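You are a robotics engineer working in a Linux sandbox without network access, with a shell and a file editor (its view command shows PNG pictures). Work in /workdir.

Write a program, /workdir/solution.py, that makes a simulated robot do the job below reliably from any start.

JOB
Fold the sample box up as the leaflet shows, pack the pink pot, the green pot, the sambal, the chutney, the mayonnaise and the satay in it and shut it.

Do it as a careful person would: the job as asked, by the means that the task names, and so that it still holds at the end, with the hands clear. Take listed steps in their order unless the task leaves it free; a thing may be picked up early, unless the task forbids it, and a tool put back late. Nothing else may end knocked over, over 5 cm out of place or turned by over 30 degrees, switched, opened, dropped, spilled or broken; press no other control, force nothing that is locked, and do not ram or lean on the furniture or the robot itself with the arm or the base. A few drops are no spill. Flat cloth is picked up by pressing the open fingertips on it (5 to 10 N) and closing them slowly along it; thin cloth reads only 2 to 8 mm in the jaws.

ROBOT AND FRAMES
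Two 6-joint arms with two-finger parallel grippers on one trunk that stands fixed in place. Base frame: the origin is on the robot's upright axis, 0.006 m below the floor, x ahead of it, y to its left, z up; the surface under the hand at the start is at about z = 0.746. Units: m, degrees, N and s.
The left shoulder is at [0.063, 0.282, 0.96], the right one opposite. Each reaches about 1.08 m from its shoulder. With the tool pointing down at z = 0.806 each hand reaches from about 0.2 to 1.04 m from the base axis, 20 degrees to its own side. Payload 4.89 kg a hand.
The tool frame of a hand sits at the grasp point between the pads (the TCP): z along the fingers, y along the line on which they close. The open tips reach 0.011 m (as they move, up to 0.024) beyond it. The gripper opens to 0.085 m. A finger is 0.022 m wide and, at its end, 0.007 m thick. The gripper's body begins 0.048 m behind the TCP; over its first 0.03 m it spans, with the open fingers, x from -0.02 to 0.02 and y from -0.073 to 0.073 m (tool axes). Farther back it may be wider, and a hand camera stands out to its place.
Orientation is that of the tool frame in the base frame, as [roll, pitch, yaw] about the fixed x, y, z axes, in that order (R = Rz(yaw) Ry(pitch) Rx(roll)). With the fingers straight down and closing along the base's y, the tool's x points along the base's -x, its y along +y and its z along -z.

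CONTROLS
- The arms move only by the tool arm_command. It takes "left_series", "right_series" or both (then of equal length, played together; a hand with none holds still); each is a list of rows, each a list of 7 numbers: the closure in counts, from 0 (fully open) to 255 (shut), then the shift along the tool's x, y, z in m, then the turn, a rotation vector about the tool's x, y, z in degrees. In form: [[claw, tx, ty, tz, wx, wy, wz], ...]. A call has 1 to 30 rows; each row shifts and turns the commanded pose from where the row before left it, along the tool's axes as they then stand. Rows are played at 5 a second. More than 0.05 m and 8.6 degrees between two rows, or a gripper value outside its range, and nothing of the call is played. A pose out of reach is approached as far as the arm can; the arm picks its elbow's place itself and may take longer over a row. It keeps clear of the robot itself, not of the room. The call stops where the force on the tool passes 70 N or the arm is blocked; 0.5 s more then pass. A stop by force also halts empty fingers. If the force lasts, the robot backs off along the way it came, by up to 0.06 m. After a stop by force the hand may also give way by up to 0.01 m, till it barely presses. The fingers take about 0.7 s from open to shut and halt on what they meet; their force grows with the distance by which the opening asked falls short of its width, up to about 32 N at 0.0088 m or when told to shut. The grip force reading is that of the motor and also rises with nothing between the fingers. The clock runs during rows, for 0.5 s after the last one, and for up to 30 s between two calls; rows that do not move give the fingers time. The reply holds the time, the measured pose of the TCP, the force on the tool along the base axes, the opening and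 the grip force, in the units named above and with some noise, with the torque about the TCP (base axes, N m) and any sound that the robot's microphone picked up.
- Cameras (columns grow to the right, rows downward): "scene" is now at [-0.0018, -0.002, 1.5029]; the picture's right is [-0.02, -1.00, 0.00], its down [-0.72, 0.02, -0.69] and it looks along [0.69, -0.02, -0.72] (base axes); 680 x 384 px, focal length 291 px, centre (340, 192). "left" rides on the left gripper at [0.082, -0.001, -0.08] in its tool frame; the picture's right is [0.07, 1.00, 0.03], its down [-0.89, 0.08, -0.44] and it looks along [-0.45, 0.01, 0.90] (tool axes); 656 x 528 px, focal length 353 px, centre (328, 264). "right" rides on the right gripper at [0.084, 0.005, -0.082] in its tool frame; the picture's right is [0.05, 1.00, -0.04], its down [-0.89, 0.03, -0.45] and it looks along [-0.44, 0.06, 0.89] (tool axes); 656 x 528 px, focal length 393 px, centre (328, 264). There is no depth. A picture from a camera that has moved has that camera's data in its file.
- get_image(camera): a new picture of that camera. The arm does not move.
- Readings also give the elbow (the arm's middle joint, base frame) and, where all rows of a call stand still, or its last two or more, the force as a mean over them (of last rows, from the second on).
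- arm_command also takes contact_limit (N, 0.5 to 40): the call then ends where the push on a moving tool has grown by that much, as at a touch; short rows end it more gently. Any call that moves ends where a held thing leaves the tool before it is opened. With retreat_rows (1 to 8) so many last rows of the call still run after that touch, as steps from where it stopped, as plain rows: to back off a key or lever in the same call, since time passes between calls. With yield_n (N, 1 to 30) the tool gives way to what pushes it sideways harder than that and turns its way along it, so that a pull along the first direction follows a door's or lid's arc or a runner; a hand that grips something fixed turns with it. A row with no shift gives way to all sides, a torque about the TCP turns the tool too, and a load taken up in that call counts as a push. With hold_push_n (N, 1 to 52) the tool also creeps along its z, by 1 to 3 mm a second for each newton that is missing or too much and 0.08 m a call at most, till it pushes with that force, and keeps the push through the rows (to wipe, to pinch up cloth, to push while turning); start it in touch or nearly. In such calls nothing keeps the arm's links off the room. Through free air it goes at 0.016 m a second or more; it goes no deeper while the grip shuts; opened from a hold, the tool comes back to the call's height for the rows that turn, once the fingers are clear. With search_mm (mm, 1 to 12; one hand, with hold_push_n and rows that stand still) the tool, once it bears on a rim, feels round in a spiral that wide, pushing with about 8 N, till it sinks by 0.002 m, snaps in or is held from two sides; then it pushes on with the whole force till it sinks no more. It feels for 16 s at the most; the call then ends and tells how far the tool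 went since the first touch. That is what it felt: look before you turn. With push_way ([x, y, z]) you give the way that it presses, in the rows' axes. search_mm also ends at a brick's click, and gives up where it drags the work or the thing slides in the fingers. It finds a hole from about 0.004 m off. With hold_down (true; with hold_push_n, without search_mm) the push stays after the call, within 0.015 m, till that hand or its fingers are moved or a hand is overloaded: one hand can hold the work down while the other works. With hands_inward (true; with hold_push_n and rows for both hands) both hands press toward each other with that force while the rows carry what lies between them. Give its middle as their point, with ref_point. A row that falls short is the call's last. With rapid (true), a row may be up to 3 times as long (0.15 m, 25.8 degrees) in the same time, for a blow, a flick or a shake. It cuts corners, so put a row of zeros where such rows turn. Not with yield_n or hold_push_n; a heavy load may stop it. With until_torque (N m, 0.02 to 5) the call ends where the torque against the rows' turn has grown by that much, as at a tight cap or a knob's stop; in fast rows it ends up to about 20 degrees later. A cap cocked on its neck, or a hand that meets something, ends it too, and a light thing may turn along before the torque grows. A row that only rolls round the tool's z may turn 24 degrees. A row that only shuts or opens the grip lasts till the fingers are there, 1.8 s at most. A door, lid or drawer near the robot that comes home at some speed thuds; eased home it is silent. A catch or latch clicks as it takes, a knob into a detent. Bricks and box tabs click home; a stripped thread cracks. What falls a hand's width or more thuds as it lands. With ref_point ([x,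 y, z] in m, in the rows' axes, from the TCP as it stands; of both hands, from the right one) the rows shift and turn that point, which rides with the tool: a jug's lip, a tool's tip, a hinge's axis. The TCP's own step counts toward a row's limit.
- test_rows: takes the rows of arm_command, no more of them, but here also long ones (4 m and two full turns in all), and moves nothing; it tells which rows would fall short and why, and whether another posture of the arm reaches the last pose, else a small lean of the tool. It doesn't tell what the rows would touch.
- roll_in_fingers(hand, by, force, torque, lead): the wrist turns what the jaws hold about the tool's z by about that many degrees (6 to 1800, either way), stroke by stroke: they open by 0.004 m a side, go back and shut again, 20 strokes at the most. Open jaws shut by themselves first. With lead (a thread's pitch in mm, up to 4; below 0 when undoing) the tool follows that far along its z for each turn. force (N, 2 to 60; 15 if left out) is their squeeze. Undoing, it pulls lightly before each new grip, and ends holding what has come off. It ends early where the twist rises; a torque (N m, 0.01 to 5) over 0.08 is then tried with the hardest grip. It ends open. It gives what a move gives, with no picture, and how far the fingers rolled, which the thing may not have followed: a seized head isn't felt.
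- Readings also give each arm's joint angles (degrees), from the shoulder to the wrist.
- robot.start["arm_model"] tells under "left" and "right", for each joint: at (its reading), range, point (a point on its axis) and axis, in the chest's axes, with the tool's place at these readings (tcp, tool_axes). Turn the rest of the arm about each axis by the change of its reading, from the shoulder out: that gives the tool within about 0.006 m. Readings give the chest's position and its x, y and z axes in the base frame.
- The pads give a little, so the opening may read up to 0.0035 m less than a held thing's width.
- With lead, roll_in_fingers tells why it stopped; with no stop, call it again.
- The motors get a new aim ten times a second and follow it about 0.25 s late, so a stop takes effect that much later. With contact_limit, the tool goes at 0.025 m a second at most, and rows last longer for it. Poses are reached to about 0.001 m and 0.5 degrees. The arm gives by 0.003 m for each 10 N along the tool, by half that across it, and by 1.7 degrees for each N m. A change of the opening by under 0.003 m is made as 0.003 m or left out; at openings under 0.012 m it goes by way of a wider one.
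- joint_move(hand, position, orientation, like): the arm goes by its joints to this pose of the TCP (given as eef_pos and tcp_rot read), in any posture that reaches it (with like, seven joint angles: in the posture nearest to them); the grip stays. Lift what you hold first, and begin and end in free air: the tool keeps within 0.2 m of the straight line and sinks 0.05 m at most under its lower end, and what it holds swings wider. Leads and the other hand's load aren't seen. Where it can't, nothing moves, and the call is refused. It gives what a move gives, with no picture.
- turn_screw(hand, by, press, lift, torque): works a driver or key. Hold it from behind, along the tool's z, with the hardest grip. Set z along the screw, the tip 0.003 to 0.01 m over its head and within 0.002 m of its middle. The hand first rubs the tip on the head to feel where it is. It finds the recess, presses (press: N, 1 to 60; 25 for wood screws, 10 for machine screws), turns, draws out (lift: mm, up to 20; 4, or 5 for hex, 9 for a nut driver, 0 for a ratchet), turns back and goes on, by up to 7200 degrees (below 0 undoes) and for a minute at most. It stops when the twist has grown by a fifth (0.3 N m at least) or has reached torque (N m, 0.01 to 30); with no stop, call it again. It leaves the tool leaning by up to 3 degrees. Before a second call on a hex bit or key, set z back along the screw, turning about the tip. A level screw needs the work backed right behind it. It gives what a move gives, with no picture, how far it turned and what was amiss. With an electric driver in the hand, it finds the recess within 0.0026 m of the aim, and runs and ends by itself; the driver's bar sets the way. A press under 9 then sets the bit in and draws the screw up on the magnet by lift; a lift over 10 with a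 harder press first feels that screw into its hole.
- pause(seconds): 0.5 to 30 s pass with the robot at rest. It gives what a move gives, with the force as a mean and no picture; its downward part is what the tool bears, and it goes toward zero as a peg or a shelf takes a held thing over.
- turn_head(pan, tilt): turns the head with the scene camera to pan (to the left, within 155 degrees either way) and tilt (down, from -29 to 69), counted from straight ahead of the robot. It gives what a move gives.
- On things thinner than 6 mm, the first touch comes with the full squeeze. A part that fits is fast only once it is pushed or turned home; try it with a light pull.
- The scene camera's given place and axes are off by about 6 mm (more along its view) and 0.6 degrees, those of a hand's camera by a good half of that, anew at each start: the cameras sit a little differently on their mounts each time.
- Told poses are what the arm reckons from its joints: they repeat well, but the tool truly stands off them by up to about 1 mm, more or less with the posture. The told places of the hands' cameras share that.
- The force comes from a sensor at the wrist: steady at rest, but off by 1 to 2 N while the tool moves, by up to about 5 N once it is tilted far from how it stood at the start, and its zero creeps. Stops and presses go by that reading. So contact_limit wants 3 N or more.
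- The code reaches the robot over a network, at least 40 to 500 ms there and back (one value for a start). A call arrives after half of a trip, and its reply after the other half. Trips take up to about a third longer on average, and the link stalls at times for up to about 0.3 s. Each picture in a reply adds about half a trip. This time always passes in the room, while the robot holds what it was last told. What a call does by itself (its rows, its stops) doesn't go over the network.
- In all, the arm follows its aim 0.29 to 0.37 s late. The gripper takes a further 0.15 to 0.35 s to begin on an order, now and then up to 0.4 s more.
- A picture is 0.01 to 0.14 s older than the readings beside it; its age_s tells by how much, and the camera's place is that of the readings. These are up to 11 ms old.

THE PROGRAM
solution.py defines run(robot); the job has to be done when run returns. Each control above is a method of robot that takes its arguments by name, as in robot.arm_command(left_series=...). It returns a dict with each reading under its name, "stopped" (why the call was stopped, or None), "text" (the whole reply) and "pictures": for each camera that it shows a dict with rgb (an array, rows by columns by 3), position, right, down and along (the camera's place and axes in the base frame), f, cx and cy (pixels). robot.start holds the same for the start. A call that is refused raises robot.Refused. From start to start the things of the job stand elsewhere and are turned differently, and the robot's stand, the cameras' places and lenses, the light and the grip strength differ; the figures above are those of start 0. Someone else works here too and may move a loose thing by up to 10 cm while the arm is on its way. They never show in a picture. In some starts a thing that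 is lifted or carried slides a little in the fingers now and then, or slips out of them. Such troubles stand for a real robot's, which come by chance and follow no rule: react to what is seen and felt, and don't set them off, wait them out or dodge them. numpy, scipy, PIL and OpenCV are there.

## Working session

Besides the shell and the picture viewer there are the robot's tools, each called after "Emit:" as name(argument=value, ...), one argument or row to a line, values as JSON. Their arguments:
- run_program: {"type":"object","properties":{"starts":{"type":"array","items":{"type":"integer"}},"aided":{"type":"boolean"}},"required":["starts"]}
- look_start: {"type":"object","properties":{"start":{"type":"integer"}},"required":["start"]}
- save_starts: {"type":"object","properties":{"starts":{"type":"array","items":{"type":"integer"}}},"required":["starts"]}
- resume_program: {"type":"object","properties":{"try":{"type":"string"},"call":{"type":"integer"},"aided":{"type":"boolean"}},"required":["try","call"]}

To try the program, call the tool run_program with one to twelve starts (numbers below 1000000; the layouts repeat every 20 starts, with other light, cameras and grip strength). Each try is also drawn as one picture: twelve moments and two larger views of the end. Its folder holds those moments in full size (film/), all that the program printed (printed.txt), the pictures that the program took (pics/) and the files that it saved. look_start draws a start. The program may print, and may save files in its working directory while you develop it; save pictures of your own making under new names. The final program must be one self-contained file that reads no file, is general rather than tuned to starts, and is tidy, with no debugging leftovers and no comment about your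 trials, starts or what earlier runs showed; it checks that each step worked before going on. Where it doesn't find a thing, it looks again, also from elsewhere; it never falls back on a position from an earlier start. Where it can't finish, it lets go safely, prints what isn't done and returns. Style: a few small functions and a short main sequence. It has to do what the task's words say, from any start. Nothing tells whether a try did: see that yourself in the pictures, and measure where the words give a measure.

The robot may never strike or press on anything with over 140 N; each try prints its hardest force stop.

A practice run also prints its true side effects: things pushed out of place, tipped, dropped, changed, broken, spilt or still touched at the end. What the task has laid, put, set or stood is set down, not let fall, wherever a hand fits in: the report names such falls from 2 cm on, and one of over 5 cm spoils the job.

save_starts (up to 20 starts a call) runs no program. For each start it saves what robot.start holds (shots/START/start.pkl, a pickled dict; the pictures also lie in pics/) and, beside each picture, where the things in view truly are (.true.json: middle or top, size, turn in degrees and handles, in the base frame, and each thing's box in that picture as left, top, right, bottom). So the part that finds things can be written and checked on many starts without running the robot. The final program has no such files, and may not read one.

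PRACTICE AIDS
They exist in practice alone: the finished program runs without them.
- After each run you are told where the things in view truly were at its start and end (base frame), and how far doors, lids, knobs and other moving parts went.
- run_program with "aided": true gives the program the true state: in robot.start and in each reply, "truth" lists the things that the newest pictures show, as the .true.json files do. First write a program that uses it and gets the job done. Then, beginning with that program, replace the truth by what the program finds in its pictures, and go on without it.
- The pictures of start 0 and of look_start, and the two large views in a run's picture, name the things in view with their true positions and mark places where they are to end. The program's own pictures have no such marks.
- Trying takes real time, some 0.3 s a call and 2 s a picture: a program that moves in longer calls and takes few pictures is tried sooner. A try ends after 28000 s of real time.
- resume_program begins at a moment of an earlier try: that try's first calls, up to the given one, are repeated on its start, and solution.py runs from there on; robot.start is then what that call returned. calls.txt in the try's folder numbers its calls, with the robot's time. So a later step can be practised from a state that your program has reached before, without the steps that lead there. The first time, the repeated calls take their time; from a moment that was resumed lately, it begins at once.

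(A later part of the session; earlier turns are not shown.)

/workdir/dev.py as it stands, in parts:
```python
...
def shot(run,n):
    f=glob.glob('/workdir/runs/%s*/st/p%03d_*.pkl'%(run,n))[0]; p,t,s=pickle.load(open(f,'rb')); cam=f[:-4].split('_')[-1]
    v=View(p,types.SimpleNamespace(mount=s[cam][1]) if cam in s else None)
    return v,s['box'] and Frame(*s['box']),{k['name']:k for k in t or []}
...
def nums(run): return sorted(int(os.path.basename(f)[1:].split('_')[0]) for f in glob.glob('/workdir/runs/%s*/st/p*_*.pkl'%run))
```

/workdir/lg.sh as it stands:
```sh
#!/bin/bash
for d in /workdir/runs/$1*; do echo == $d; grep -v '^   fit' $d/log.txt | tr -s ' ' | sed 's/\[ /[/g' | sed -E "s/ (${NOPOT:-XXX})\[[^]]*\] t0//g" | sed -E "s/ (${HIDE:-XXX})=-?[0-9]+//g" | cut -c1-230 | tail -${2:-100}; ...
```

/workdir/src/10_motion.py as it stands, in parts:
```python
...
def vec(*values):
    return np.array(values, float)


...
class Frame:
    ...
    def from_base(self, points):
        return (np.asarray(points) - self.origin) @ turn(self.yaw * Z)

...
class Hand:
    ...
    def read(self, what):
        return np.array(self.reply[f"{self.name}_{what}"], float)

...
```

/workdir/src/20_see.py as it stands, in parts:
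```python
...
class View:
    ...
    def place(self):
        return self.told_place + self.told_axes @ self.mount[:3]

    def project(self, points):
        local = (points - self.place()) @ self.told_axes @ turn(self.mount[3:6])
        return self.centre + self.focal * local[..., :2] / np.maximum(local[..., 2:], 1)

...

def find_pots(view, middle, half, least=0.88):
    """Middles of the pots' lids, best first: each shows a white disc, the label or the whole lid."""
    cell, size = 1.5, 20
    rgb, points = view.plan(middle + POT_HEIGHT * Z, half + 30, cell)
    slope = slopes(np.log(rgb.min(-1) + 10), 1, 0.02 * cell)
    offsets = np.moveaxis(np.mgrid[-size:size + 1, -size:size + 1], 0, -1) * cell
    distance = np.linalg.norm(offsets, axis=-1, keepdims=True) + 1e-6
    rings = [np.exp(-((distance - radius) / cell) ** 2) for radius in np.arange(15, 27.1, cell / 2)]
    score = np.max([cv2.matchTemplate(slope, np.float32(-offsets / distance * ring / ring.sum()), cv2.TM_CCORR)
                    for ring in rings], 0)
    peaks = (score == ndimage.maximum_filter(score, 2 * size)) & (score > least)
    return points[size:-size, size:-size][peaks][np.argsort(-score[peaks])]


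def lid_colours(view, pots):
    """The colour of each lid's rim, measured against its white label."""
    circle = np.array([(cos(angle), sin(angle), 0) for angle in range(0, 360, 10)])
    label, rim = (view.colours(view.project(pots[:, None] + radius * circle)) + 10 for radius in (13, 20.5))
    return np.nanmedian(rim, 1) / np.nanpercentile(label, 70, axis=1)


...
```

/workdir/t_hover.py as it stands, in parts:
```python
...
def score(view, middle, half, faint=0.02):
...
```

Emit:
resume_program(
  try="076_start135",
  call=458,
  aided=true,
)

```text
start 135: the program ran to its end; ended at 1258 s after 31 calls; force stops 0; side effects: none; picture: runs/077_start135/film.png
truly, at the start (base frame, m): sample box middle [0.7, 0.205, 0.746], turned -5.0 degrees; pink pot middle [0.623, -0.031, 0.759], turned 102.0 degrees; sample box inside top [0.701, 0.207, 0.748], turned -5.0 degrees; green pot middle [0.466, -0.077, 0.759], turned 58.0 degrees; sambal middle [0.959, -0.145, 0.759], turned -157.0 degrees; chutney middle [0.704, -0.071, 0.759], turned -63.0 degrees; mayonnaise middle [0.771, -0.116, 0.759], turned 37.0 degrees; satay middle [0.575, -0.116, 0.759], turned -3.0 degrees; top rail middle [0.72, -0.259, 0.751], turned -1.0 degrees; top rail middle [0.72, -0.208, 0.751], turned 0.0 degrees; peg cap middle [0.83, -0.314, 0.753], turned 106.0 degrees; rack frame middle [0.668, -0.458, 0.773], turned -102.0 degrees; sample box left side middle [0.578, 0.217, 0.746], turned to 0.0 degrees (shut 90.0, open 0.0); peg cap middle [0.823, -0.43, 0.753], turned 90.0 degrees; sample box left back ear middle [0.588, 0.319, 0.746], turned to 0.0 degrees (shut 90.0, open 0.0); sample box back wall middle [0.71, 0.308, 0.746], turned to -0.0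 degrees (shut 90.0, open 0.0)
truly, at the end (base frame, m): sample box inside top [0.576, 0.131, 0.748], turned 4.0 degrees; rack frame middle [0.668, -0.458, 0.773], turned -102.0 degrees; sample box back wall middle [0.571, 0.212, 0.768], turned to 87.2 degrees (shut 90.0, open 0.0); sample box left lid wing middle [0.48, 0.127, 0.769], turned to 93.3 degrees (shut 90.0, open 0.0); sample box left side middle [0.475, 0.122, 0.768], turned to 89.6 degrees (shut 90.0, open 0.0); sample box lid middle [0.576, 0.136, 0.786], turned to 95.2 degrees (shut 90.0, open 0.0)
truly, parts that move: sample box left side turns from 90 (shut) to 0 (open) degrees: 0 at the start, 0 to 138.3 on the way, 89.6 at the end; sample box left back ear turns from 90 (shut) to 0 (open) degrees: 0 at the start, -8.2 to 151.7 on the way, 89.3 at the end; sample box back wall turns from 90 (shut) to 0 (open) degrees: -0 at the start, -0.1 to 91.4 on the way, 87.2 at the end; sample box left lid wing turns from 90 (shut) to 0 (open) degrees: 0 at the start, 0 to 157.5 on the way, 93.3 at the end; sample box lid turns from 90 (shut) to 0 (open) degrees: 0 at the start, -0.1 to 95.3 on the way, 95.2 at the end; sample box front wall turns from 90 (shut) to 0 (open) degrees: -0 at the start, -0 to 92.7 on the way, 89.3 at the end; sample box wall top turns from 90 (shut) to 0 (open) degrees: -0 at the start, -0 to 97.9 on the way, 92.5 at the end; sample box right side turns from 90 (shut) to 0 (open) degrees: 0 at the start, 0 to 137.4 on the way, 89.3 at the end
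```

```bash
cd /workdir && export NOPOT='pin|gre|sam|chu|may|sat'; ./lg.sh 077 45
```

```text
== /workdir/runs/077_start135
466 hold r[-1 -81 45] w0.0 F[0 -2 9] e[-1 0 0] FW=89 IW=88 LFE=90 LS=89 RBE=89 RFE=90 RS=89 WT=91
469 up l[0 94 144] w0.0 F[0 0 -1] e[-1 0 0] L=5 LF=64 RLW=92
470 lid 69 l[0 -2 85] w0.0 F[0 -1 1] e[-1 0 0] L=65
472 lid 72 l[0 -7 74] w0.0 F[0 1 2] r[0 -80 45] w0.0 F[-1 -4 13] e[-1 1 0] BW=91 FW=91 L=73 LF=102
474 lid 80 l[0 -11 60] w0.0 F[0 1 2] r[0 -80 45] w0.0 F[-1 -4 13] e[-1 1 0] BW=86 FW=89 L=87 LF=91
476 lid down l[0 -13 47] w0.0 F[-5 -1 25] e[-1 2 0] L=95 LF=84
480 seat r[-1 -75 45] w0.0 F[-8 -2 32] e[0 2 0] FW=91 IW=87 WT=92
488 lid seen at 89, 1 pots e[0 2 0] LBE=89 LLW=93
488 == shut_the_lid e[0 2 0]
```

```bash
cd /workdir && cat > fin.sh <<'E'
#!/bin/bash
cat /workdir/src/[1-4]*.py | grep -v '#DEV$' | sed -e :a -e '/^\n*$/{$d;N;ba' -e '}' > /workdir/solution.py; python3 -m pyflakes /workdir/solution.py 2>/dev/null; python3 /workdir/solution.py; wc -l /workdir/solution.py
E
chmod +x fin.sh; ./fin.sh; awk 'length>120{print FILENAME":"FNR": "$0}' solution.py; grep -a 'held thing' runs/06[45]*/log.txt runs/076*/log.txt | grep -av ' rock ' | cut -c1-200; grep -a -B1 -A3 hover runs/065_start107/log.txt | grep -av fit | cut -c1-160 | head -30
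```

```text
1022 /workdir/solution.py
solution.py:573:     under = [panel.pad(edge - 4, 2, 20), panel.pad(0.8 * edge, 0.29 * edge, 20), panel.pad_at(panel.point(35, radius), 20)]
solution.py:819:         bench.box = fit_box([scene], spot_box(scene, BLANK_EDGES, vec(600, 150, TABLE), 400, range(-100, 260, 3)), BLANK_EDGES)
solution.py:996: STEPS = [(find_the_blank,), (fold_up_a_side, 0), (slide_the_blank_clear,), (sight_in_the_right_hand,), (fold_up_a_side, 1),
solution.py:999:          (fold_the_back_wall,), (fold_up_a_lid_flap, FLAP, 116, 54), *[(fold_up_a_lid_flap, wing, 160, 88) for wing in WINGS],
runs/065_start104/log.txt:423  grip 48 2.5 r[-138 -154   13] w50.4 F[-1  0  0]  may[-136. -152.   15.] t0 e[0 3 0] stopped in row 9 (right hand): the held thing left the tool; the commanded pose is no
runs/065_start106/log.txt:374  grip 46 4.5 r[ 156 -284   14] w46.8 F[ 1 -1  0]  e[0 0 0] stopped in row 9 (right hand): the held thing left the tool; the commanded pose is now the measured one
runs/065_start106/log.txt:430  grip 46 2.6 r[  28 -291   15] w47.6 F[ 0  0 -1]  e[0 1 0] stopped in row 9 (right hand): the held thing left the tool; the commanded pose is now the measured one stopped
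304 hover (0, 45) [573.  -24.  764.2] [[0. 0. 0.]] r[ -15 -196   60] w67.2 F[0 1 0]  e[0 1 0]
318  grip 47 4.0 r[ -16 -195   15] w48.8 F[0 0 0]  e[0 1 0]
323 down r[-62 -34  17] w48.8 F[0 1 0]  pin[-60. -33.  18.] t0 e[0 1 0]
--
337 hover (0, 45) [367.5 -87.  764.2] [] r[-225 -243   58] w66.0 F[0 1 0]  gre[-259. -175.   15.] t0 e[1 1 0]
343 hover (0, 45) [327.5 -20.5 764.2] [[0.  1.5 0. ]] r[-260 -175   58] w64.8 F[0 1 0]  e[1 1 0]
349  grip 48 2.8 r[-260 -173   13] w48.8 F[0 0 0]  e[1 1 0]
354 down r[  0 -31  16] w48.8 F[0 0 1]  gre[  0. -32.  18.] t0 e[1 1 0]
--
368 hover (0, 45) [475.5 -85.5 764.2] [[0. 0. 0.]] r[-115 -250   59] w66.5 F[0 0 0]  e[0 1 0]
376  grip 47 2.6 r[-115 -250   14] w48.5 F[0 0 0]  e[0 1 0]
381 down r[-60  34  17] w48.5 F[0 0 2]  sam[-61.  33.  18.] t0 e[0 1 0]
--
395 hover (0, 45) [ 723.  -105.   764.2] [[0. 0. 0.]] r[ 131 -284   60] w67.2 F[0 0 0]  e[0 1 0]
403  grip 47 3.0 r[ 131 -285   13] w48.5 F[0 0 0]  e[0 1 0]
408 down r[ 60 -32  16] w48.5 F[0 0 0]  chu[ 60. -32.  18.] t0 e[0 1 0]
--
422 hover (0, 45) [408.    3.  764.2] [[0. 0. 0.]] r[-179 -157   58] w66.5 F[0 0 0]  e[0 1 0]
430  grip 47 2.4 r[-179 -158   13] w48.5 F[ 0  0 -1]  e[0 1 0]
435 down r[-1 34 16] w48.5 F[0 0 0]  may[ 1. 35. 18.] t0 e[0 1 0]
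--
449 hover (0, 45) [669.    7.5 764.2] [[0. 0. 0.]] r[  81 -169   58] w66.5 F[0 0 0]  e[0 1 0]
457  grip 47 2.2 r[  81 -169   14] w48.5 F[ 0  0 -1]  e[0 1 0] sat[  82. -168.   16.] t0
462 down r[59 34 16] w48.5 F[0 0 0]  e[0 1 0] sat[60. 36. 18.] t0
```

```bash
cd /workdir && cat > t_sc.py <<'E'
from dev import *
import inspect
from multiprocessing import Pool
src=open('src/20_see.py').read(); src=src[src.index('def find_pots'):src.index('def lid_colours')].replace('find_pots','fp').replace('return points[size:-size, size:-size][peaks][np.argsort(-score[peaks])]','return points[size:-size, size:-size][peaks],score[peaks]')
exec(src)
def job(d):
    r={'scene':([],[]),'left':([],[]),'right':([],[])}
    log=open(d+'/log.txt').read()
    m=re.search(r'(\d+) == press_the_front',log); e=re.search(r'(\d+) == count',log)
    if not m or not e: return ''
    for n in nums(d[5:]):
        if not int(m[1])<n<=int(e[1]): continue
        f=glob.glob(d+'/st/p%03d_*'%n)[0]; cam=f[:-4].split('_')[-1]
        v,b,t=shot(d[5:],n); T=np.array([1000*vec(*t[k]['centre']) for k in t if k in POTS]).reshape(-1,3)
        if cam=='left':
            p,s=fp(v,b.origin+3*Z,110,.3); k=(abs(b.from_base(p)[:,:2])<(90,70)).all(1); p,s=p[k],s[k]; T=T[(abs(b.from_base(T)[:,:2])<(90,70)).all(1)]
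        elif cam=='scene': p,s=fp(v,vec(700,-50,b.origin[2]),450,.3)
        else:
            if v.place()[2]-b.origin[2]<250: continue
            p,s=fp(v,vec(700,-50,b.origin[2]),450,.3)
        E=cdist(T[:,:2],p[:,:2])
        for x,row in zip(T,E):
            if cam!='left' and (abs(b.from_base(x)[:2])<(90,70)).all(): continue
            if cam=='right' and np.linalg.norm(v.project(x)-v.centre)>130: continue
            r[cam][0].append(s[row<22].max(initial=0))
        r[cam][1].append(s[E.min(0,initial=99)>22].max(initial=0))
    return d[5:]+' '+' '.join('%s true>=%.2f false<=%.2f'%(c,min(a),max(b)) for c,(a,b) in r.items())
for o in Pool(6).map(job,sorted(sum([glob.glob('runs/%s*'%a) for a in sys.argv[1:]],[]))): print(o)
E
nproc; time python3 t_sc.py 064 065 076
```

```text
2
064_start101 scene true>=0.95 false<=0.83 left true>=0.98 false<=0.60 right true>=0.98 false<=0.69
064_start105 scene true>=0.97 false<=0.79 left true>=0.99 false<=0.51 right true>=0.98 false<=0.67
064_start113 scene true>=0.00 false<=0.95 left true>=0.98 false<=0.51 right true>=0.98 false<=0.68
064_start114 scene true>=0.95 false<=0.69 left true>=0.99 false<=0.51 right true>=0.97 false<=0.67
064_start116 scene true>=0.94 false<=0.74 left true>=0.97 false<=0.55 right true>=0.97 false<=0.66
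064_start117 scene true>=0.93 false<=0.69 left true>=0.99 false<=0.50 right true>=0.96 false<=0.70
064_start118 scene true>=0.96 false<=0.71 left true>=0.99 false<=0.48 right true>=0.98 false<=0.66
064_start119 scene true>=0.00 false<=0.96 left true>=0.98 false<=0.49 right true>=0.98 false<=0.70
065_start100 scene true>=0.97 false<=0.69 left true>=0.99 false<=0.55 right true>=0.98 false<=0.70

065_start103 scene true>=0.88 false<=0.63 left true>=0.98 false<=0.54 right true>=0.94 false<=0.68
065_start104 scene true>=0.96 false<=0.69 left true>=0.98 false<=0.53 right true>=0.98 false<=0.64
065_start106 scene true>=0.95 false<=0.68 left true>=0.98 false<=0.49 right true>=0.98 false<=0.69
065_start107 scene true>=0.00 false<=0.96 left true>=0.99 false<=0.50 right true>=0.98 false<=0.70
065_start108 scene true>=0.95 false<=0.70 left true>=0.99 false<=0.56 right true>=0.97 false<=0.71
065_start134 scene true>=0.95 false<=0.65 left true>=0.99 false<=0.53 right true>=0.98 false<=0.68
076_start102 scene true>=0.96 false<=0.69 left true>=0.99 false<=0.50 right true>=0.50 false<=0.67
076_start113 scene true>=0.95 false<=0.63 left true>=0.99 false<=0.48 right true>=0.98 false<=0.65
076_start121 scene true>=0.95 false<=0.77 left true>=0.99 false<=0.52 right true>=0.97 false<=0.66
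076_start122 scene true>=0.95 false<=0.73 left true>=0.99 false<=0.48 right true>=0.97 false<=0.64
076_start129 scene true>=0.00 false<=0.98 left true>=0.98 false<=0.59 right true>=0.96 false<=0.68
076_start130 scene true>=0.95 false<=0.67 left true>=0.98 false<=0.56 right true>=0.99 false<=0.68
076_start131 scene true>=0.95 false<=0.71 left true>=0.99 false<=0.50 right true>=0.98 false<=0.66
076_start135 scene true>=0.96 false<=0.69 left true>=0.98 false<=0.53 right true>=0.98 false<=0.69
real	1m15.076s
user	2m24.874s
sys	0m3.524s
```

```bash
cd /workdir && cat fin.sh mk.sh sm.sh lg.sh && wc -l src/* && cat src/40_steps.py
```

```text
#!/bin/bash
cat /workdir/src/[1-4]*.py | grep -v '#DEV$' | sed -e :a -e '/^\n*$/{$d;N;ba' -e '}' > /workdir/solution.py; python3 -m pyflakes /workdir/solution.py 2>/dev/null; python3 /workdir/solution.py; wc -l /workdir/solution.py
#!/bin/bash
cat /workdir/src/[1-8]*.py - > /workdir/solution.py; python3 -m pyflakes /workdir/solution.py 2>/dev/null; python3 /workdir/solution.py
#!/bin/bash
for d in /workdir/runs/$1*; do echo == $d; grep -av '^   fit' $d/log.txt | tr -s ' ' | sed 's/\[ /[/g' > /tmp/l.txt
echo seen $(grep -aoE '(seen at|front up) [0-9]+' /tmp/l.txt | awk '{print $3}') grips $(grep -aE '^[0-9]+ grip' /tmp/l.txt | awk '{printf "%d ", $4}') $(grep -aoE 'hover \([0-9]+' /tmp/l.txt | sed 's/hover (/L/') $(grep -a ' down r' /tmp/l.txt | grep -aoE '(pin|gre|sam|chu|may|sat)\[' | tr -d '[')
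grep -aE 'FAIL|END|passed its|blocked|thud|touch|crack' /tmp/l.txt | sed 's/\.0//g' | cut -c1-300; done
#!/bin/bash
for d in /workdir/runs/$1*; do echo == $d; grep -v '^   fit' $d/log.txt | tr -s ' ' | sed 's/\[ /[/g' | sed -E "s/ (${NOPOT:-XXX})\[[^]]*\] t0//g" | sed -E "s/ (${HIDE:-XXX})=-?[0-9]+//g" | cut -c1-230 | tail -${2:-100}; done
  177 src/10_motion.py
  214 src/20_see.py
  426 src/30_fold.py
  242 src/40_steps.py
   53 src/80_dev.py
 1112 total
# ---------------------------------------------------------------- the steps of the job

def calibrate(bench, hand, lean):
    """Finds the box and the true seat of the hand's camera together, from several views."""
    views = []
    for y, distance, spin in ((60, 400, 0), (0, 320, 65), (0, 320, -65), (140, 280, 0)):
        hand.move(gaze(bench.box.to_base(y * Y), distance, lean, spin + bench.box.yaw / 2))
        views.append(hand.look())
    hand.mount[:] = 0
    bench.box = spot_box(views[0], bench.edges, bench.box.origin, 140, bench.box.yaw + np.arange(-44, 45, 2))
    box = fit_box(views, bench.box, bench.edges, calibrate=True)
    check(box, "the views of the blank do not agree")
    bench.box = box


def find_the_blank(bench):
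    """Finds the flat blank from the head, then the table's height by touch, then the blank exactly."""
    hand, scene = bench.left, bench.survey()
    for pan in (15, -15, 0):
        bench.box = fit_box([scene], spot_box(scene, BLANK_EDGES, vec(600, 150, TABLE), 400, range(-100, 260, 3)), BLANK_EDGES)
        if bench.box and find_leaflet(scene, TABLE):
            break
        bench.robot.turn_head(pan=pan, tilt=50)
        scene = bench.survey()
    else:
        raise Failure("the blank and its leaflet are nowhere to be seen")
    bench.go(hand, pose(120 * Z, width=55))
    bench.go(hand, pose(25 * Z, width=55), step=15)
    check(not hand.shift(-50 * Z, step=3, contact_limit=4), "the fingers did not meet the blank")
    bench.box.origin[2] = hand.measured()[2] - 3
    bench.rise(hand, 120)
    calibrate(bench, hand, (0, 0))
    scene = bench.survey()
    seen = fit_box([scene], bench.box, BLANK_EDGES) or bench.box
    bench.head_error += bench.box.origin - seen.origin
    scene.told_place += bench.box.origin - seen.origin
    bench.leaflet = find_leaflet(scene, bench.box.origin[2])
    bench.sides = SIDES if bench.box.yaw < 55 else SIDES[::-1]
    REP("found %s" % bench.head_error)  #DEV
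    check(bench.leaflet, "the leaflet is lost from sight")


def fold_up_a_side(bench, which):
    side, lean = bench.sides[which], turn(-bench.box.yaw * Z) @ (-28 * Y)
    toward = max(0, lean @ side.outward)
    bench.hold(bench.right, pressing(-12 - toward, lean, -(10 + toward) * side.outward[0]), 60)
    bench.edges = np.vstack([FRONT_EDGES, LID_EDGES])
    fold_up(bench, side, 150, 68)


def slide_the_blank_clear(bench):
    side = bench.sides[0]
    grip = pose(side.crease + 2 * side.outward + 14 * Z, 8 * side.outward, -90, 40)
    slide_box(bench, bench.left, grip, BLANK_EDGES)


def sight_in_the_right_hand(bench):
    bench.park(bench.left)
    calibrate(bench, bench.right, (0, -15))


def fold_in_a_back_ear(bench, side):
    bench.hold(bench.right, pressing(-55, -28 * Y), 60)
    fold_ear(bench, bench.left, side, 1, 162)


def fold_in_a_front_ear(bench, side):
    bench.hold(bench.left, ON_THE_FLOOR, -40)
    fold_ear(bench, bench.right, side, -1, 145)


def crease_the_front_wall(bench):
    hand = bench.right
    bench.hold(bench.left, ON_THE_FLOOR, -30)
    prise(bench, hand, ROLL, 16)
    under = [FRONT.pad(91.5 * cos(a) - s * sin(20), 91.5 * sin(a) - s * cos(20), 20)
             for a, s in ((20, 12), (35, 18), (50, 25), (70, 30), (80, 30), (50, 25), (30, 15))]
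    bench.go(hand, FRONT.pad(87, 3, 20), *under, step=8)
    bench.go(hand, pose((0, -150, 110), width=55), gaze((0, -100, 0), 330, (0, -12)))
    angle = panel_angle(hand.look(), bench.box, ROLL)
    REP("front up %d" % angle, hand)  #DEV
    check(angle > 25, "the front wall lies flat again")
    bench.edges = LID_EDGES


def roll_the_front_wall(bench):
    """Lays the wall over the ears, pinches it shut round them and presses both of its tabs into the floor."""
    bench.hold(bench.left, ON_THE_FLOOR, 60)
    bench.come_down(bench.right, pose((0, -192, 30)))
    up = (-192, 6), (-139, 6), (-133, 14), (-127, 23), (-117, 32), (-105, 39), (-92, 43)
    over = (-88, 54), (-80, 62), (-65, 62), (-55, 56), (-50, 49)
    bench.go(bench.right, *[pose((0, y, z)) for y, z in up + over], step=6)
    REP("roof", bench.right)  #DEV
    square_the_sides(bench)
    bench.follow(bench.left, 170, lean=(8, 15))
    bench.press(bench.left, ON_THE_FLOOR)
    pinch_front_wall(bench)
    for x in (0, -55, 55):
        seat_front_wall(bench, x)
        if bench.right.clicks >= 2:
            bench.edges = np.vstack([RIM_EDGES, LID_EDGES])
            return
    raise Failure("the front wall's tabs did not click home")


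def slide_the_box_nearer(bench):
    slide_box(bench, bench.right, pose((0, -78.5, 26), width=40), bench.edges)


def fold_the_back_wall(bench):
    """Holds the back wall down and tips the tray up to it, which leaves the lid flat on the table."""
    def against(angle, push=5):
        return pose(TRAY.point(angle + 2, TRAY.length - push) - 11 * Y, (angle - 90) / 9 * Y, 90)

    hand = bench.right
    bench.hold(bench.left, pressing(100, 33 * Y), 0)
    bench.come_down(hand, against(0, -12))
    bench.edges, bench.headroom = LID_EDGES, 190
    bench.go(hand, against(0), step=4)
    bench.go(hand, *map(against, range(3, 94, 6)), step=10)
    hand.wait(8)
    REP("tipped", hand, bench.left)  #DEV
    bench.go(hand, *map(against, range(87, 38, -6)), against(39, -25), step=10)
    check(tray_is_tipped(bench), "the back wall is not folded")


def fold_up_a_lid_flap(bench, panel, over, least):
    bench.edges = bench.edges[(bench.edges[:, :3] - panel.crease) @ panel.outward < 0]
    bench.hold(bench.right, pressing(182, -24 * Y), 220)
    angle = fold_up(bench, panel, over, least)
    bench.edges = np.vstack([bench.edges, panel.edge(angle)])


def set_the_box_on_its_floor(bench):
    """Lifts the lid by its front flap, which lowers the tray."""
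    hand = bench.left
    bench.park(bench.left, bench.right)
    bench.follow(hand, 200)
    lift = [pose(lid_point(a, 0, 157, -16), (10 - a) * Y) for a in range(0, 45, 4)]
    bench.come_down(hand, vec(*lift[0][:6], 40))
    check(hand.grip(0, 7) > 1.5, "the fingers missed the lid's flap")
    bench.go(hand, *lift, step=10)
    REP("lift", hand)  #DEV
    hand.grip(40)
    hand.shift(-50 * tool_axes(hand.aim)[:, 2])
    bench.park(hand)
    check(not tray_is_tipped(bench), "the tray is still tipped up")
    bench.edges = RIM_EDGES


def press_the_front_wall_home(bench):
    """Tipping the tray may have shaken the tabs loose."""
    bench.follow(bench.right, -20)
    seat_front_wall(bench)
    bench.park(bench.right)


def pack_a_pot(bench):
    set_in_box(bench, pick_up(bench, find_next_pot(bench)))


def count_the_pots(bench):
    check(len(pots_in_box(bench, bench.watch())) == len(SLOTS), "not all the pots stand in the box")
    REP("counted")  #DEV


def lid_is_shut(bench):
    """Seen from the side, no pot shows and the lid's far edge does not stand above the rim."""
    bench.go(bench.left, gaze((0, 0, 45), 330, (-25, 0)))
    view = bench.left.look()
    pots = bench.box.from_base(find_pots(view, bench.box.origin + 3 * Z, 110))
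    lines = [[lid_point(90, angle, along) + 99 * X for along in range(70, 150, 3)] for angle in range(60, 93)]
    REP("lid seen at %d, %d pots" % (60 + outline_match(view, bench.box, lines, X), len(pots)))  #DEV
    return cdist(pots, SLOTS).min(initial=99) > 15 and 60 + outline_match(view, bench.box, lines, X) >= 87


def shut_the_lid(bench):
    """Pushes the lid down while the right hand holds the box and steers the flap in behind the front wall."""
    left, right, bench.headroom = bench.left, bench.right, 220
    bench.park(left)
    bench.follow(right, -20)
    bench.come_down(right, on_front_wall(25, 15))
    bench.go(right, on_front_wall(25, -5), step=4)
    bench.follow(left, 0, 400, (0, 0))
    REP("hold", right)  #DEV
    check(bench.is_at(right, on_front_wall(25)), "the box moved under the hand")
    bench.come_down(left, behind_lid(25, 0, 138) + pose(25 * Y))
    bench.go(left, *[behind_lid(wall, 0, np.interp(wall, (60, 90), (138, 105))) for wall in range(25, 91, 5)], step=12)
    REP("up", left)  #DEV
    bench.go(left, *[behind_lid(90, a) for a in range(2, 66, 7)], step=8, contact_limit=25)
    REP("lid 69", left)  #DEV
    bench.go(right, *map(on_front_wall, range(25, -1, -5)), step=3)
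    bench.go(left, behind_lid(90, 69), behind_lid(90, 72), step=4, contact_limit=25)
    REP("lid 72", left, right)  #DEV
    bench.go(right, on_front_wall(5), on_front_wall(9), step=3)
    bench.go(left, behind_lid(90, 76), behind_lid(90, 80), step=4, contact_limit=25)
    REP("lid 80", left, right)  #DEV
    bench.go(right, on_front_wall(9, 4), on_front_wall(9, 8) - pose(45 * Y), step=6)
    bench.go(left, *[behind_lid(90, a) for a in (85, 89, 92)], step=3)
    REP("lid down", left)  #DEV
    bench.headroom = 110
    seat_front_wall(bench)
    bench.park(right)
    left.shift(30 * Z, step=4)
    bench.rise(left, 150)
    left.wait(5)
    check(lid_is_shut(bench), "the lid does not stay shut")


STEPS = [(find_the_blank,), (fold_up_a_side, 0), (slide_the_blank_clear,), (sight_in_the_right_hand,), (fold_up_a_side, 1),
         *[(fold_in_a_back_ear, side) for side in SIDES], *[(fold_in_a_front_ear, side) for side in SIDES],
         (crease_the_front_wall,), (roll_the_front_wall,), (slide_the_box_nearer,),
         (fold_the_back_wall,), (fold_up_a_lid_flap, FLAP, 116, 54), *[(fold_up_a_lid_flap, wing, 160, 88) for wing in WINGS],
         (set_the_box_on_its_floor,), (press_the_front_wall_home,),
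         *[(pack_a_pot,)] * len(SLOTS), (count_the_pots,), (shut_the_lid,)]


def carry_out(bench, step, *what):
    """Tries a step a few times, letting go after each failure. Returns whether it worked."""
    for _ in range(4):
        try:
            step(bench, *what)
            REP("== " + step.__name__)  #DEV
            return True
        except (Failure, bench.robot.Refused) as trouble:
            print(f"{step.__name__.replace('_', ' ')}: {trouble}")
            bench.box and REP("FAIL %s: %s" % (step.__name__, str(trouble)[:150]), bench.left, bench.right)  #DEV
            if D.once: return False  #DEV
            bench.let_go()
    return False


def run(robot):
    bench = Bench(robot)
    for done, step in enumerate(STEPS):
        if not carry_out(bench, *step):
            print("Not done:", ", ".join(rest[0].__name__.replace("_", " ") for rest in STEPS[done:]))
            break
    bench.let_go()
    END()  #DEV
```

```bash
cd /workdir && cat src/10_motion.py src/80_dev.py
```

```text
"""Fold the sample box, pack the six pots and shut the lid.

Lengths are in mm and angles in degrees. The box frame has its origin on the table under the
middle of the box's floor, y toward the lid and z up.
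"""
import re

import cv2
import numpy as np
from scipy import ndimage
from scipy.optimize import least_squares, linear_sum_assignment
from scipy.spatial.distance import cdist
from scipy.spatial.transform import Rotation

X, Y, Z = np.eye(3)
TABLE = 746  # rough height of the table, till it has been touched


class Failure(Exception):
    """A step did not work."""


def check(condition, trouble):
    if not condition:
        raise Failure(trouble)


def vec(*values):
    return np.array(values, float)


def sin(degrees):
    return np.sin(np.radians(degrees))


def cos(degrees):
    return np.cos(np.radians(degrees))


def turn(vector):
    return Rotation.from_rotvec(vector, degrees=True).as_matrix()


# ---------------------------------------------------------------- moving

def pose(tip, lean=(0, 0), spin=0, width=0):
    """A hand pose: the point between the fingertips, the way the wrist leans from upright,
    the spin about the fingers (0: camera toward -x, closing along y) and the opening."""
    return vec(*tip, *lean[:2], spin, width)


def tool_axes(p):
    return turn(vec(-p[4], p[3], 0)) @ turn(p[5] * Z) @ np.diag([-1, 1, -1])


def tip_reach(width):
    """How far the fingertips stand beyond the TCP."""
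    return 24.3 - 0.97 * (56.93 - np.sqrt(57.15 ** 2 - (width / 2 - 5) ** 2))


def pad_pose(tip, outward, lean, spin, width):
    """The pose that puts the tip of the pad on the outward side at this point."""
    p = pose(tip, lean, spin, width)
    across = tool_axes(p)[:, 1]
    p[:3] -= np.sign(across @ outward) * across * width / 2
    return p


class Frame:
    """A place and a turn on the table."""

    def __init__(self, origin, yaw):
        self.origin, self.yaw = vec(*origin), yaw

    def to_base(self, points):
        return self.origin + np.asarray(points) @ turn(self.yaw * Z).T

    def from_base(self, points):
        return (np.asarray(points) - self.origin) @ turn(self.yaw * Z)

    def place(self, p):
        return pose(self.to_base(p[:3]), turn(self.yaw * Z)[:2, :2] @ p[3:5], p[5] + self.yaw, p[6])


class Hand:
    """One arm with its gripper and camera."""

    def __init__(self, robot, name):
        self.robot, self.name, self.reply = robot, name, robot.start
        self.shoulder = 1000 * vec(*robot.start["arm_model"][name]["point"][0])
        self.mount, self.clicks, self.loaded, self.trouble, self.other = np.zeros(7), 0, False, "", None
        self.aim = self.measured()

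    def read(self, what):
        return np.array(self.reply[f"{self.name}_{what}"], float)

    def tcp(self):
        axes = Rotation.from_euler("xyz", self.read("tcp_rot"), degrees=True).as_matrix()
        return 1000 * self.read("eef_pos"), axes

    def width(self):
        return np.clip(1000 * self.read("width"), 0, 85)

    def measured(self):
        (tcp, axes), width = self.tcp(), self.width()
        way = -axes[:2, 2]
        lean = way / max(np.hypot(*way), 1e-9) * np.degrees(np.arccos(min(1, -axes[2, 2])))
        rest = turn(vec(lean[1], -lean[0], 0)) @ -axes[:, 0]
        spin = np.degrees(np.arctan2(rest[1], rest[0]))
        return pose(tcp + axes[:, 2] * tip_reach(width), lean, spin, width)

    def move(self, *poses, step=35, **options):
        """Goes through the poses (base frame) in rows of at most step mm. Returns whether it got there."""
        path = [self.aim]
        for p in poses:
            change = p - path[-1]
            rows = max(1, np.linalg.norm(change[:3]) / step, np.linalg.norm(change[3:6]) / min(step, 7))
            path += list(np.linspace(path[-1], p, int(np.ceil(rows)) + 1)[1:])
        path = path[1:]
        while path:
            part = path[:30]
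            self.play(part, **options)
            if "held thing" in self.trouble and not self.loaded:  # only card that gave way
                part = part[:max(1, int(re.search(r"row (\d+)", self.trouble)[1]) - 1)]
            elif self.trouble:
                self.loaded &= "held thing" not in self.trouble
                return False
            path = path[len(part):]
        return True

    def play(self, poses, **options):
        """One call. Where a stop has left the other hand slack, that hand takes up its aim again."""
        rows = [row_between(a, b) for a, b in zip([self.aim] + poses, poses)]
        reply = self.reply = self.other.reply = self.robot.arm_command(**{f"{self.name}_series": rows}, **options)
        self.clicks += "".join(re.findall("heard:.*", reply["text"])).count("click")
        self.trouble = reply["stopped"] or ("out of reach" if "out of reach" in reply["text"] else "")
        self.aim = poses[-1].copy()
        if self.trouble:
            self.aim[:6] = self.measured()[:6]
        if reply["stopped"] and np.linalg.norm(self.other.read("wrist_force")) < 10:
            wanted = self.other.aim.copy()
            self.other.aim[:6] = self.other.measured()[:6]
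            if np.linalg.norm((wanted - self.other.aim)[:3]) > 5:
                self.other.move(wanted, step=4)

    def must(self, *poses, **options):
        check(self.move(*poses, **options), f"the {self.name} hand did not get there: {self.trouble}")

    def shift(self, by, **options):
        return self.move(self.aim + pose(by), **options)

    def grip(self, width, rows=4):
        """Sets the opening while the fingertips keep their height; returns the opening read."""
        self.move(*[vec(*self.aim[:6], width)] * rows)
        return self.width()

    def wait(self, seconds):
        self.reply = self.robot.pause(seconds=seconds)

    def look(self):
        return View(self.robot.get_image(camera=self.name)["pictures"][self.name], self)


def row_between(a, b):
    axes_a, axes_b = tool_axes(a), tool_axes(b)
    shift = b[:3] - axes_b[:, 2] * tip_reach(b[6]) - a[:3] + axes_a[:, 2] * tip_reach(a[6])
    twist = Rotation.from_matrix(axes_a.T @ axes_b).as_rotvec(degrees=True)
    return [float(v) for v in (np.clip(255 - 3 * b[6], 0, 255), *(shift @ axes_a / 1000), *twist)]


def gaze(target, distance, lean=(0, 0), spin=0):
    """The pose from which the hand's camera has the target in the part of its view that the fingers leave free."""
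    p = pose(target, lean, spin, 60)
    p[:3] -= tool_axes(p) @ vec(82 - distance * sin(16), 0, distance * cos(16) - 100)
    return p


import pickle, os
np.set_printoptions(precision=1, suppress=True, linewidth=200)
POTS = ('pink pot', 'green pot', 'sambal', 'chutney', 'mayonnaise', 'satay')
class D: verbose = False; once = False; last = {}; bench = None; calls = 0; truth = []; heard = []; log = None
def LOG(*a):
    D.log = D.log or open('log.txt', 'w')
    print(*[np.round(x, 2).tolist() if isinstance(x, np.ndarray) else x for x in a], file=D.log, flush=True)
def state():
    b = D.bench
    return dict(box=b.box and (b.box.origin.copy(), b.box.yaw), other={k: [SIDES.index(x) for x in v] if k == 'sides' else v for k, v in vars(b).items() if isinstance(v, (np.ndarray, float, int, list))},
                frames={k: (v.origin.copy(), v.yaw) for k, v in vars(b).items() if isinstance(v, Frame)},
                **{h.name: (h.aim.copy(), h.mount.copy()) for h in (b.left, b.right)})
def REP(tag, *hands):
    b = D.bench; o = ''
    for k in sorted(D.truth, key=lambda k: k['name']):
        if k['name'] in POTS:
            c = 1000 * vec(*k['centre'])
            if np.linalg.norm(c - D.last.setdefault(k['name'], c)) > 1.5: o += ' %s%s t%s' % (k['name'][:3], b.box.from_base(c).round(), k['tilt']); D.last[k['name']] = c
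        if 'now' in k and abs(k['now'] - D.last.get(k['name'], 0)) > 1.2: D.last[k['name']] = k['now']; o += ' %s=%.0f' % (''.join(w[0] for w in k['name'].split()[2:]).upper(), k['now'])
        if k['name'] == 'sample box': o += ' e%s' % vec(*b.box.from_base(1000 * vec(*k['centre']))[:2], k['yaw'] - b.box.yaw).round().astype(int) + (' TILT%s' % k['tilt'] if k['tilt'] else '')
    LOG(D.calls, tag, ' '.join('%s%s w%.1f F%s' % (h.name[0], b.box.from_base(h.measured()[:3]).round().astype(int), h.measured()[6], (h.read('wrist_force') @ turn(b.box.yaw * Z)).round().astype(int)) for h in hands), o, *D.heard)
    D.heard = []; os.makedirs('st', exist_ok=True); pickle.dump(state(), open('st/%d.pkl' % D.calls, 'wb'))
def END():
    LOG('END', ' '.join('%s=%.0f' % (''.join(w[0] for w in k.split()[2:]).upper(), v) for k, v in sorted(D.last.items()) if k not in POTS), *[D.bench.box.from_base(D.last[k]).round() for k in POTS if k in D.last])
class Spy:
    def __init__(s, r): s.r = r; s.start = r.start; s.Refused = r.Refused
    def __getattr__(s, n):
        def f(**k):
            r = getattr(s.r, n)(**k); D.calls += 1; D.truth = r.get('truth') or D.truth
            D.heard += [l[:200] for l in r['text'].split('\n') if l.strip() and n != 'get_image' and not l.startswith(('left_', 'right_', 'chest', 'head', 'time_s', 'left joint', 'right joint')) and 'as much as was asked' not in l and 'mean' not in l and 'stops so far' not in l]
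            if D.verbose and n != 'get_image':
                b = D.bench; LOG('   .', D.calls, *['%s%s w%.1f F%s' % (h[0], b.box.from_base(1000 * vec(*r[h + '_eef_pos'])).round(1), 1000 * r[h + '_width'], vec(*r[h + '_wrist_force']).round()) for h in ('left', 'right')], str(r['stopped'] or '')[:70])
            if n == 'get_image':
                os.makedirs('st', exist_ok=True); pickle.dump((r['pictures'][k['camera']], r.get('truth'), state()), open('st/p%03d_%s.pkl' % (D.calls, k['camera']), 'wb'))
            return r
        return f
_init = Bench.__init__
def _new(self, robot):
    D.bench = self; _init(self, Spy(robot))
Bench.__init__ = _new
def resume(robot, name, call):
    b = Bench(robot); s = pickle.load(open('/workdir/runs/%s/st/%d.pkl' % (name, call), 'rb')); D.calls = call
    vars(b).update(s['other']); vars(b).update({k: Frame(*v) for k, v in s['frames'].items()})
    for h in (b.left, b.right): h.aim, h.mount = s[h.name]
    b.sides = b.sides and [SIDES[i] for i in b.sides]
    return b

def rest(b, first, once=True, skip=0):
    D.once = once
    for step in STEPS[[s[0] for s in STEPS].index(first) + skip:]:
        if not carry_out(b, *step): break
    else: b.let_go()
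```

```bash
cd /workdir && cat src/20_see.py
```

```text
# ---------------------------------------------------------------- seeing

class View:
    """A picture with its camera. A hand's camera is corrected by its mount: shift, turn and edge bias."""

    def __init__(self, picture, hand=None):
        self.rgb = np.asarray(picture["rgb"], np.float32)
        self.told_place = 1000 * vec(*picture["position"])
        self.told_axes = np.column_stack([picture[k] for k in ("right", "down", "along")])
        self.focal, self.centre = picture["f"], vec(picture["cx"], picture["cy"]) - 0.5
        self.mount = hand.mount if hand else np.zeros(7)

    def place(self):
        return self.told_place + self.told_axes @ self.mount[:3]

    def project(self, points):
        local = (points - self.place()) @ self.told_axes @ turn(self.mount[3:6])
        return self.centre + self.focal * local[..., :2] / np.maximum(local[..., 2:], 1)

    def colours(self, pixels):
        """Colours at these pixels, NaN outside the picture."""
        at = np.moveaxis(pixels[..., ::-1], -1, 0)
        return np.stack([ndimage.map_coordinates(self.rgb[..., c], at, order=1, cval=np.nan) for c in range(3)], -1)

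    def plan(self, middle, half, cell):
        """A level square around the middle as seen from straight above, and its points."""
        steps = np.arange(-half, half, cell)
        points = middle + steps[:, None, None] * X + steps[:, None] * Y
        return self.colours(self.project(points)), points


def warmth(rgb):
    """High on brown card and low on the grey table, whatever the light."""
    return np.log((rgb[..., 0] + 8) / (rgb[..., 2] + 8))


def edge_points(z, *lines):
    """Points with outward normals along level, counter-clockwise lines of card edges and their mirror images."""
    edges = []
    for line in lines:
        for a, b in zip(line, line[1:]):
            a, length = vec(*a, z), np.linalg.norm(np.subtract(b, a))
            way = (vec(*b, z) - a) / length
            edges += [[*a + s * way, *np.cross(way, Z)] for s in np.arange(3, length - 2.9, 3)]
    return np.vstack([edges, np.multiply(edges, (-1, 1, 1, -1, 1, 1))])


FRONT_EDGES = edge_points(3, [(0, -173.3), (38, -173.3), (39.5, -176.5), (72, -176.5), (73.5, -173.3),
                              (96, -173.3), (98.7, -142)])
SIDE_EDGES = edge_points(3, [(105, -135.2), (133, -135.2), (143, -114), (143, -79), (144.7, -78), (144.7, 78),
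                             (143, 79), (143, 108), (132.6, 128.3), (118, 128.3)])
WING_EDGES = edge_points(3, [(123, 149), (132.7, 170), (132.7, 257), (102, 269)])
LID_EDGES = np.vstack([WING_EDGES, edge_points(3, [(91, 283), (81, 312.1), (0, 312.1)])])
BLANK_EDGES = np.vstack([FRONT_EDGES, SIDE_EDGES, LID_EDGES])
RIM_SIDES = edge_points(45, [(102.6, -75), (102.6, 75)])
RIM_EDGES = np.vstack([RIM_SIDES, edge_points(45, [(0, -83), (100, -83)])])
POT_HEIGHT, POT_RADIUS = 30, 26
LID_COLOURS = {"pink pot": (0.93, 0.47, 0.7), "green pot": (0.5, 0.7, 0.39), "sambal": (0.83, 0.35, 0.32),
               "chutney": (0.97, 0.84, 0.41), "mayonnaise": (1, 1, 1), "satay": (0.59, 0.42, 0.32)}


def spot_box(view, edges, middle, half, yaws):
    """The rough frame in which these edges best match the borders of card around the middle."""
    cell, size = 4, 90
    rgb, points = view.plan(middle + edges[0, 2] * Z, half + cell * size, cell)
    slope = np.nan_to_num(np.stack(np.gradient(ndimage.gaussian_filter(warmth(rgb), 1.2, truncate=2)), -1))
    slope = np.float32(slope / np.sqrt((slope ** 2).sum(-1, keepdims=True) + 0.005))
    best = (-np.inf, None)
    for yaw in yaws:
        shape = np.zeros((2 * size + 1, 2 * size + 1, 2), np.float32)
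        i, j, _ = np.rint(turn(yaw * Z) @ edges[:, :3].T / cell).astype(int) + size
        shape[i, j] = -(edges[:, 3:] @ turn(yaw * Z).T)[:, :2]
        score = cv2.matchTemplate(slope, shape, cv2.TM_CCORR) / (shape ** 2).sum()
        i, j = np.unravel_index(score.argmax(), score.shape)
        if score[i, j] > best[0]:
            best = score[i, j], Frame((*points[i + size, j + size, :2], middle[2]), yaw)
    return best[1]


def across_edges(view, points, along, outward):
    """The pixels of edge points and the unit steps in the picture that cross the edge outward."""
    pixels = view.project(points)
    way = (view.project(points + along) - pixels)[..., ::-1] * (1, -1)
    way *= np.sign(((view.project(points + outward) - pixels) * way).sum(-1, keepdims=True))
    return pixels, way / np.maximum(np.linalg.norm(way, axis=-1, keepdims=True), 1e-9)


def find_edges(view, box, edges, reach):
    """Seeks the step from card to table within reach pixels of each edge point.
    Returns the points that were found, their pixels and the directions searched."""
    points, outward = box.to_base(edges[:, :3]), box.to_base(edges[:, 3:]) - box.origin
    pixels, way = across_edges(view, points, np.cross(Z, outward), outward)
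    steps, each = np.arange(-reach - 5, reach + 5.1, 0.5), np.arange(len(edges))
    strip = pixels[:, None] + steps[:, None] * way[:, None]
    rgb = np.mean([view.colours(strip + s * way[:, None, ::-1] * (1, -1)) for s in (-1.5, 0, 1.5)], 0)
    good, rgb = np.isfinite(rgb).all((1, 2)), np.nan_to_num(rgb)
    smooth = ndimage.uniform_filter1d(rgb, 7, axis=1)
    drop = warmth(smooth[:, 4:-16]) - warmth(smooth[:, 16:-4])
    slope = -ndimage.gaussian_filter1d(rgb @ vec(1.3, 0, -1), 2, axis=1, order=1)
    at = (slope[:, 10:-10] * np.clip(drop, 0, 0.3)).argmax(1) + 10
    low, top, high = (slope[each, at + k] for k in (-1, 0, 1))
    found = steps[at] + np.clip(0.25 * (high - low) / np.maximum(2 * top - low - high, 1e-6), -0.5, 0.5)
    good &= (drop[each, at - 10] > 0.2) & (top > 1)
    good &= ((view.place() - points) * outward).sum(1) < 20              # the cut face is out of sight
    good &= smooth[each, at + 6, 2] > 0.55 * smooth[each, at - 6, 2]     # table beyond it, not a black finger
    return edges[good], (pixels + found[:, None] * way)[good], way[good]


def misfit(views, box, found):
    return np.concatenate([((view.project(box.to_base(edges[:, :3])) - pixels) * way).sum(1) + view.mount[6]
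                           for view, (edges, pixels, way) in zip(views, found)])


def fit_box(views, box, edges, calibrate=False):
    """Fits the box's frame, and if asked the camera's mount, to the edges. None if too few agree with it."""
    mount = views[0].mount[:7 * calibrate]

    def trial(x):
        mount[:] = x[3:]
        return Frame((*x[:2], box.origin[2]), x[2])

    x = prior = vec(*box.origin[:2], box.yaw, *mount)
    spread = vec(20, 20, 10, 3, 3, 3, 0.4, 0.4, 0.4, 1)[:len(x)]
    for reach in (16, 8, 4, 3):
        found = [find_edges(view, trial(x), edges, reach) for view in views]
        x = least_squares(lambda x: np.r_[misfit(views, trial(x), found), (x - prior) / spread],
                          x, loss="cauchy", f_scale=reach / 5).x
    normals = np.vstack([f[0] for f in found])[abs(misfit(views, trial(x), found)) < 1.5, 3:5]
    support = (1 + (normals ** 2).sum(0) / len(views)) / (1 + (edges[:, 3:5] ** 2).sum(0))
    LOG("   fit", x, support)  #DEV
    return trial(x) if support.min() > 0.2 else None


def outline_match(view, box, lines, outward):
    """Which of these lines of points (box frame) is seen as the border of card against the table; else the first."""
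    points = box.to_base(lines)
    pixels, way = across_edges(view, points, points[:, 1:2] - points[:, :1], box.to_base(outward) - box.origin)
    inside, outside = (np.array([view.colours(pixels + s * k * way) for k in (1, 2, 4)]) for s in (-1, 1))
    drop = np.nan_to_num(warmth(inside) - warmth(outside)).mean(0) * (outside[2, ..., 2] > 0.7 * inside[2, ..., 2])
    LOG("   fit outline", drop.mean(1).argmax(), drop.mean(1).max().round(2))  #DEV
    return np.maximum(drop.mean(1), 0.14).argmax()


def panel_angle(view, box, panel):
    """How far a panel that is hinged on a level crease stands up, by its free edge."""
    return outline_match(view, box, [panel.edge(angle)[:, :3] for angle in range(116)], panel.outward)


def ear_angle(view, box, panel, end):
    """How far an ear of a standing side is folded in, by the dark flutes in its top edge."""
    grey = np.log(view.rgb.mean(-1) + 20)
    flutes = ndimage.gaussian_filter(ndimage.grey_closing(grey, 7) - grey, 1)
    angles, scores = np.arange(0, 111, 2), []
    for lean in range(58, 93):
        inward = cos(lean) * Z - sin(lean) * panel.outward
        corner = panel.point(lean, 41.5) * (1, 0, 1) + 78.3 * end * Y + 1.5 * inward
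        ways = np.outer(cos(angles), end * Y) + np.outer(sin(angles), inward)
        pixels = view.project(box.to_base(corner + ways[:, None] * np.arange(8, 32)[:, None]))
        scores.append(np.sqrt(ndimage.map_coordinates(flutes, [pixels[..., 1], pixels[..., 0]], order=1)).mean(1))
    LOG('   fit ear', np.max(scores).round(2))  #DEV
    return angles[np.max(scores, 0, initial=0.3).argmax()]


def slopes(image, blur, faint):
    """The image's gradient, cut to length 1 where it is well over faint."""
    slope = np.nan_to_num(np.stack(np.gradient(ndimage.gaussian_filter(image, blur, truncate=2)), -1))
    return np.float32(slope / np.sqrt((slope ** 2).sum(-1, keepdims=True) + faint ** 2))


def find_pots(view, middle, half, least=0.88):
    """Middles of the pots' lids, best first: each shows a white disc, the label or the whole lid."""
    cell, size = 1.5, 20
    rgb, points = view.plan(middle + POT_HEIGHT * Z, half + 30, cell)
    slope = slopes(np.log(rgb.min(-1) + 10), 1, 0.02 * cell)
    offsets = np.moveaxis(np.mgrid[-size:size + 1, -size:size + 1], 0, -1) * cell
    distance = np.linalg.norm(offsets, axis=-1, keepdims=True) + 1e-6
    rings = [np.exp(-((distance - radius) / cell) ** 2) for radius in np.arange(15, 27.1, cell / 2)]
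    score = np.max([cv2.matchTemplate(slope, np.float32(-offsets / distance * ring / ring.sum()), cv2.TM_CCORR)
                    for ring in rings], 0)
    peaks = (score == ndimage.maximum_filter(score, 2 * size)) & (score > least)
    return points[size:-size, size:-size][peaks][np.argsort(-score[peaks])]


def lid_colours(view, pots):
    """The colour of each lid's rim, measured against its white label."""
    circle = np.array([(cos(angle), sin(angle), 0) for angle in range(0, 360, 10)])
    label, rim = (view.colours(view.project(pots[:, None] + radius * circle)) + 10 for radius in (13, 20.5))
    return np.nanmedian(rim, 1) / np.nanpercentile(label, 70, axis=1)


def tint(colours):
    """Hue and brightness, which a blurred or pale picture changes little."""
    logs = np.log(colours)
    chroma = logs - logs.mean(1, keepdims=True)
    return np.c_[chroma / np.sqrt((chroma ** 2).sum(1, keepdims=True) + 0.01), logs[:, 0]]


def find_leaflet(view, table):
    """The frame of the leaflet's foot, a long straight step from table to white; x points away from the robot."""
    cell, size = 4, 53
    rgb, points = view.plan(vec(850, 200, table), 420, cell)
    slope, best = slopes(np.log(rgb.min(-1) + 10), 1.5, 0.04), (0.4, None)
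    for yaw in range(-30, 31):
        shape = np.zeros((2 * size + 1, 2 * size + 1, 2), np.float32)
        i, j, _ = np.rint(np.outer(turn(yaw * Z)[:, 1], np.arange(-52, 53))).astype(int) + size
        shape[i, j] = cos(yaw), sin(yaw)
        score = cv2.matchTemplate(slope, shape, cv2.TM_CCORR) / (shape ** 2).sum()
        i, j = np.unravel_index(score.argmax(), score.shape)
        if score[i, j] > best[0]:
            best = score[i, j], Frame(points[i + size, j + size], yaw)
    return best[1]
```

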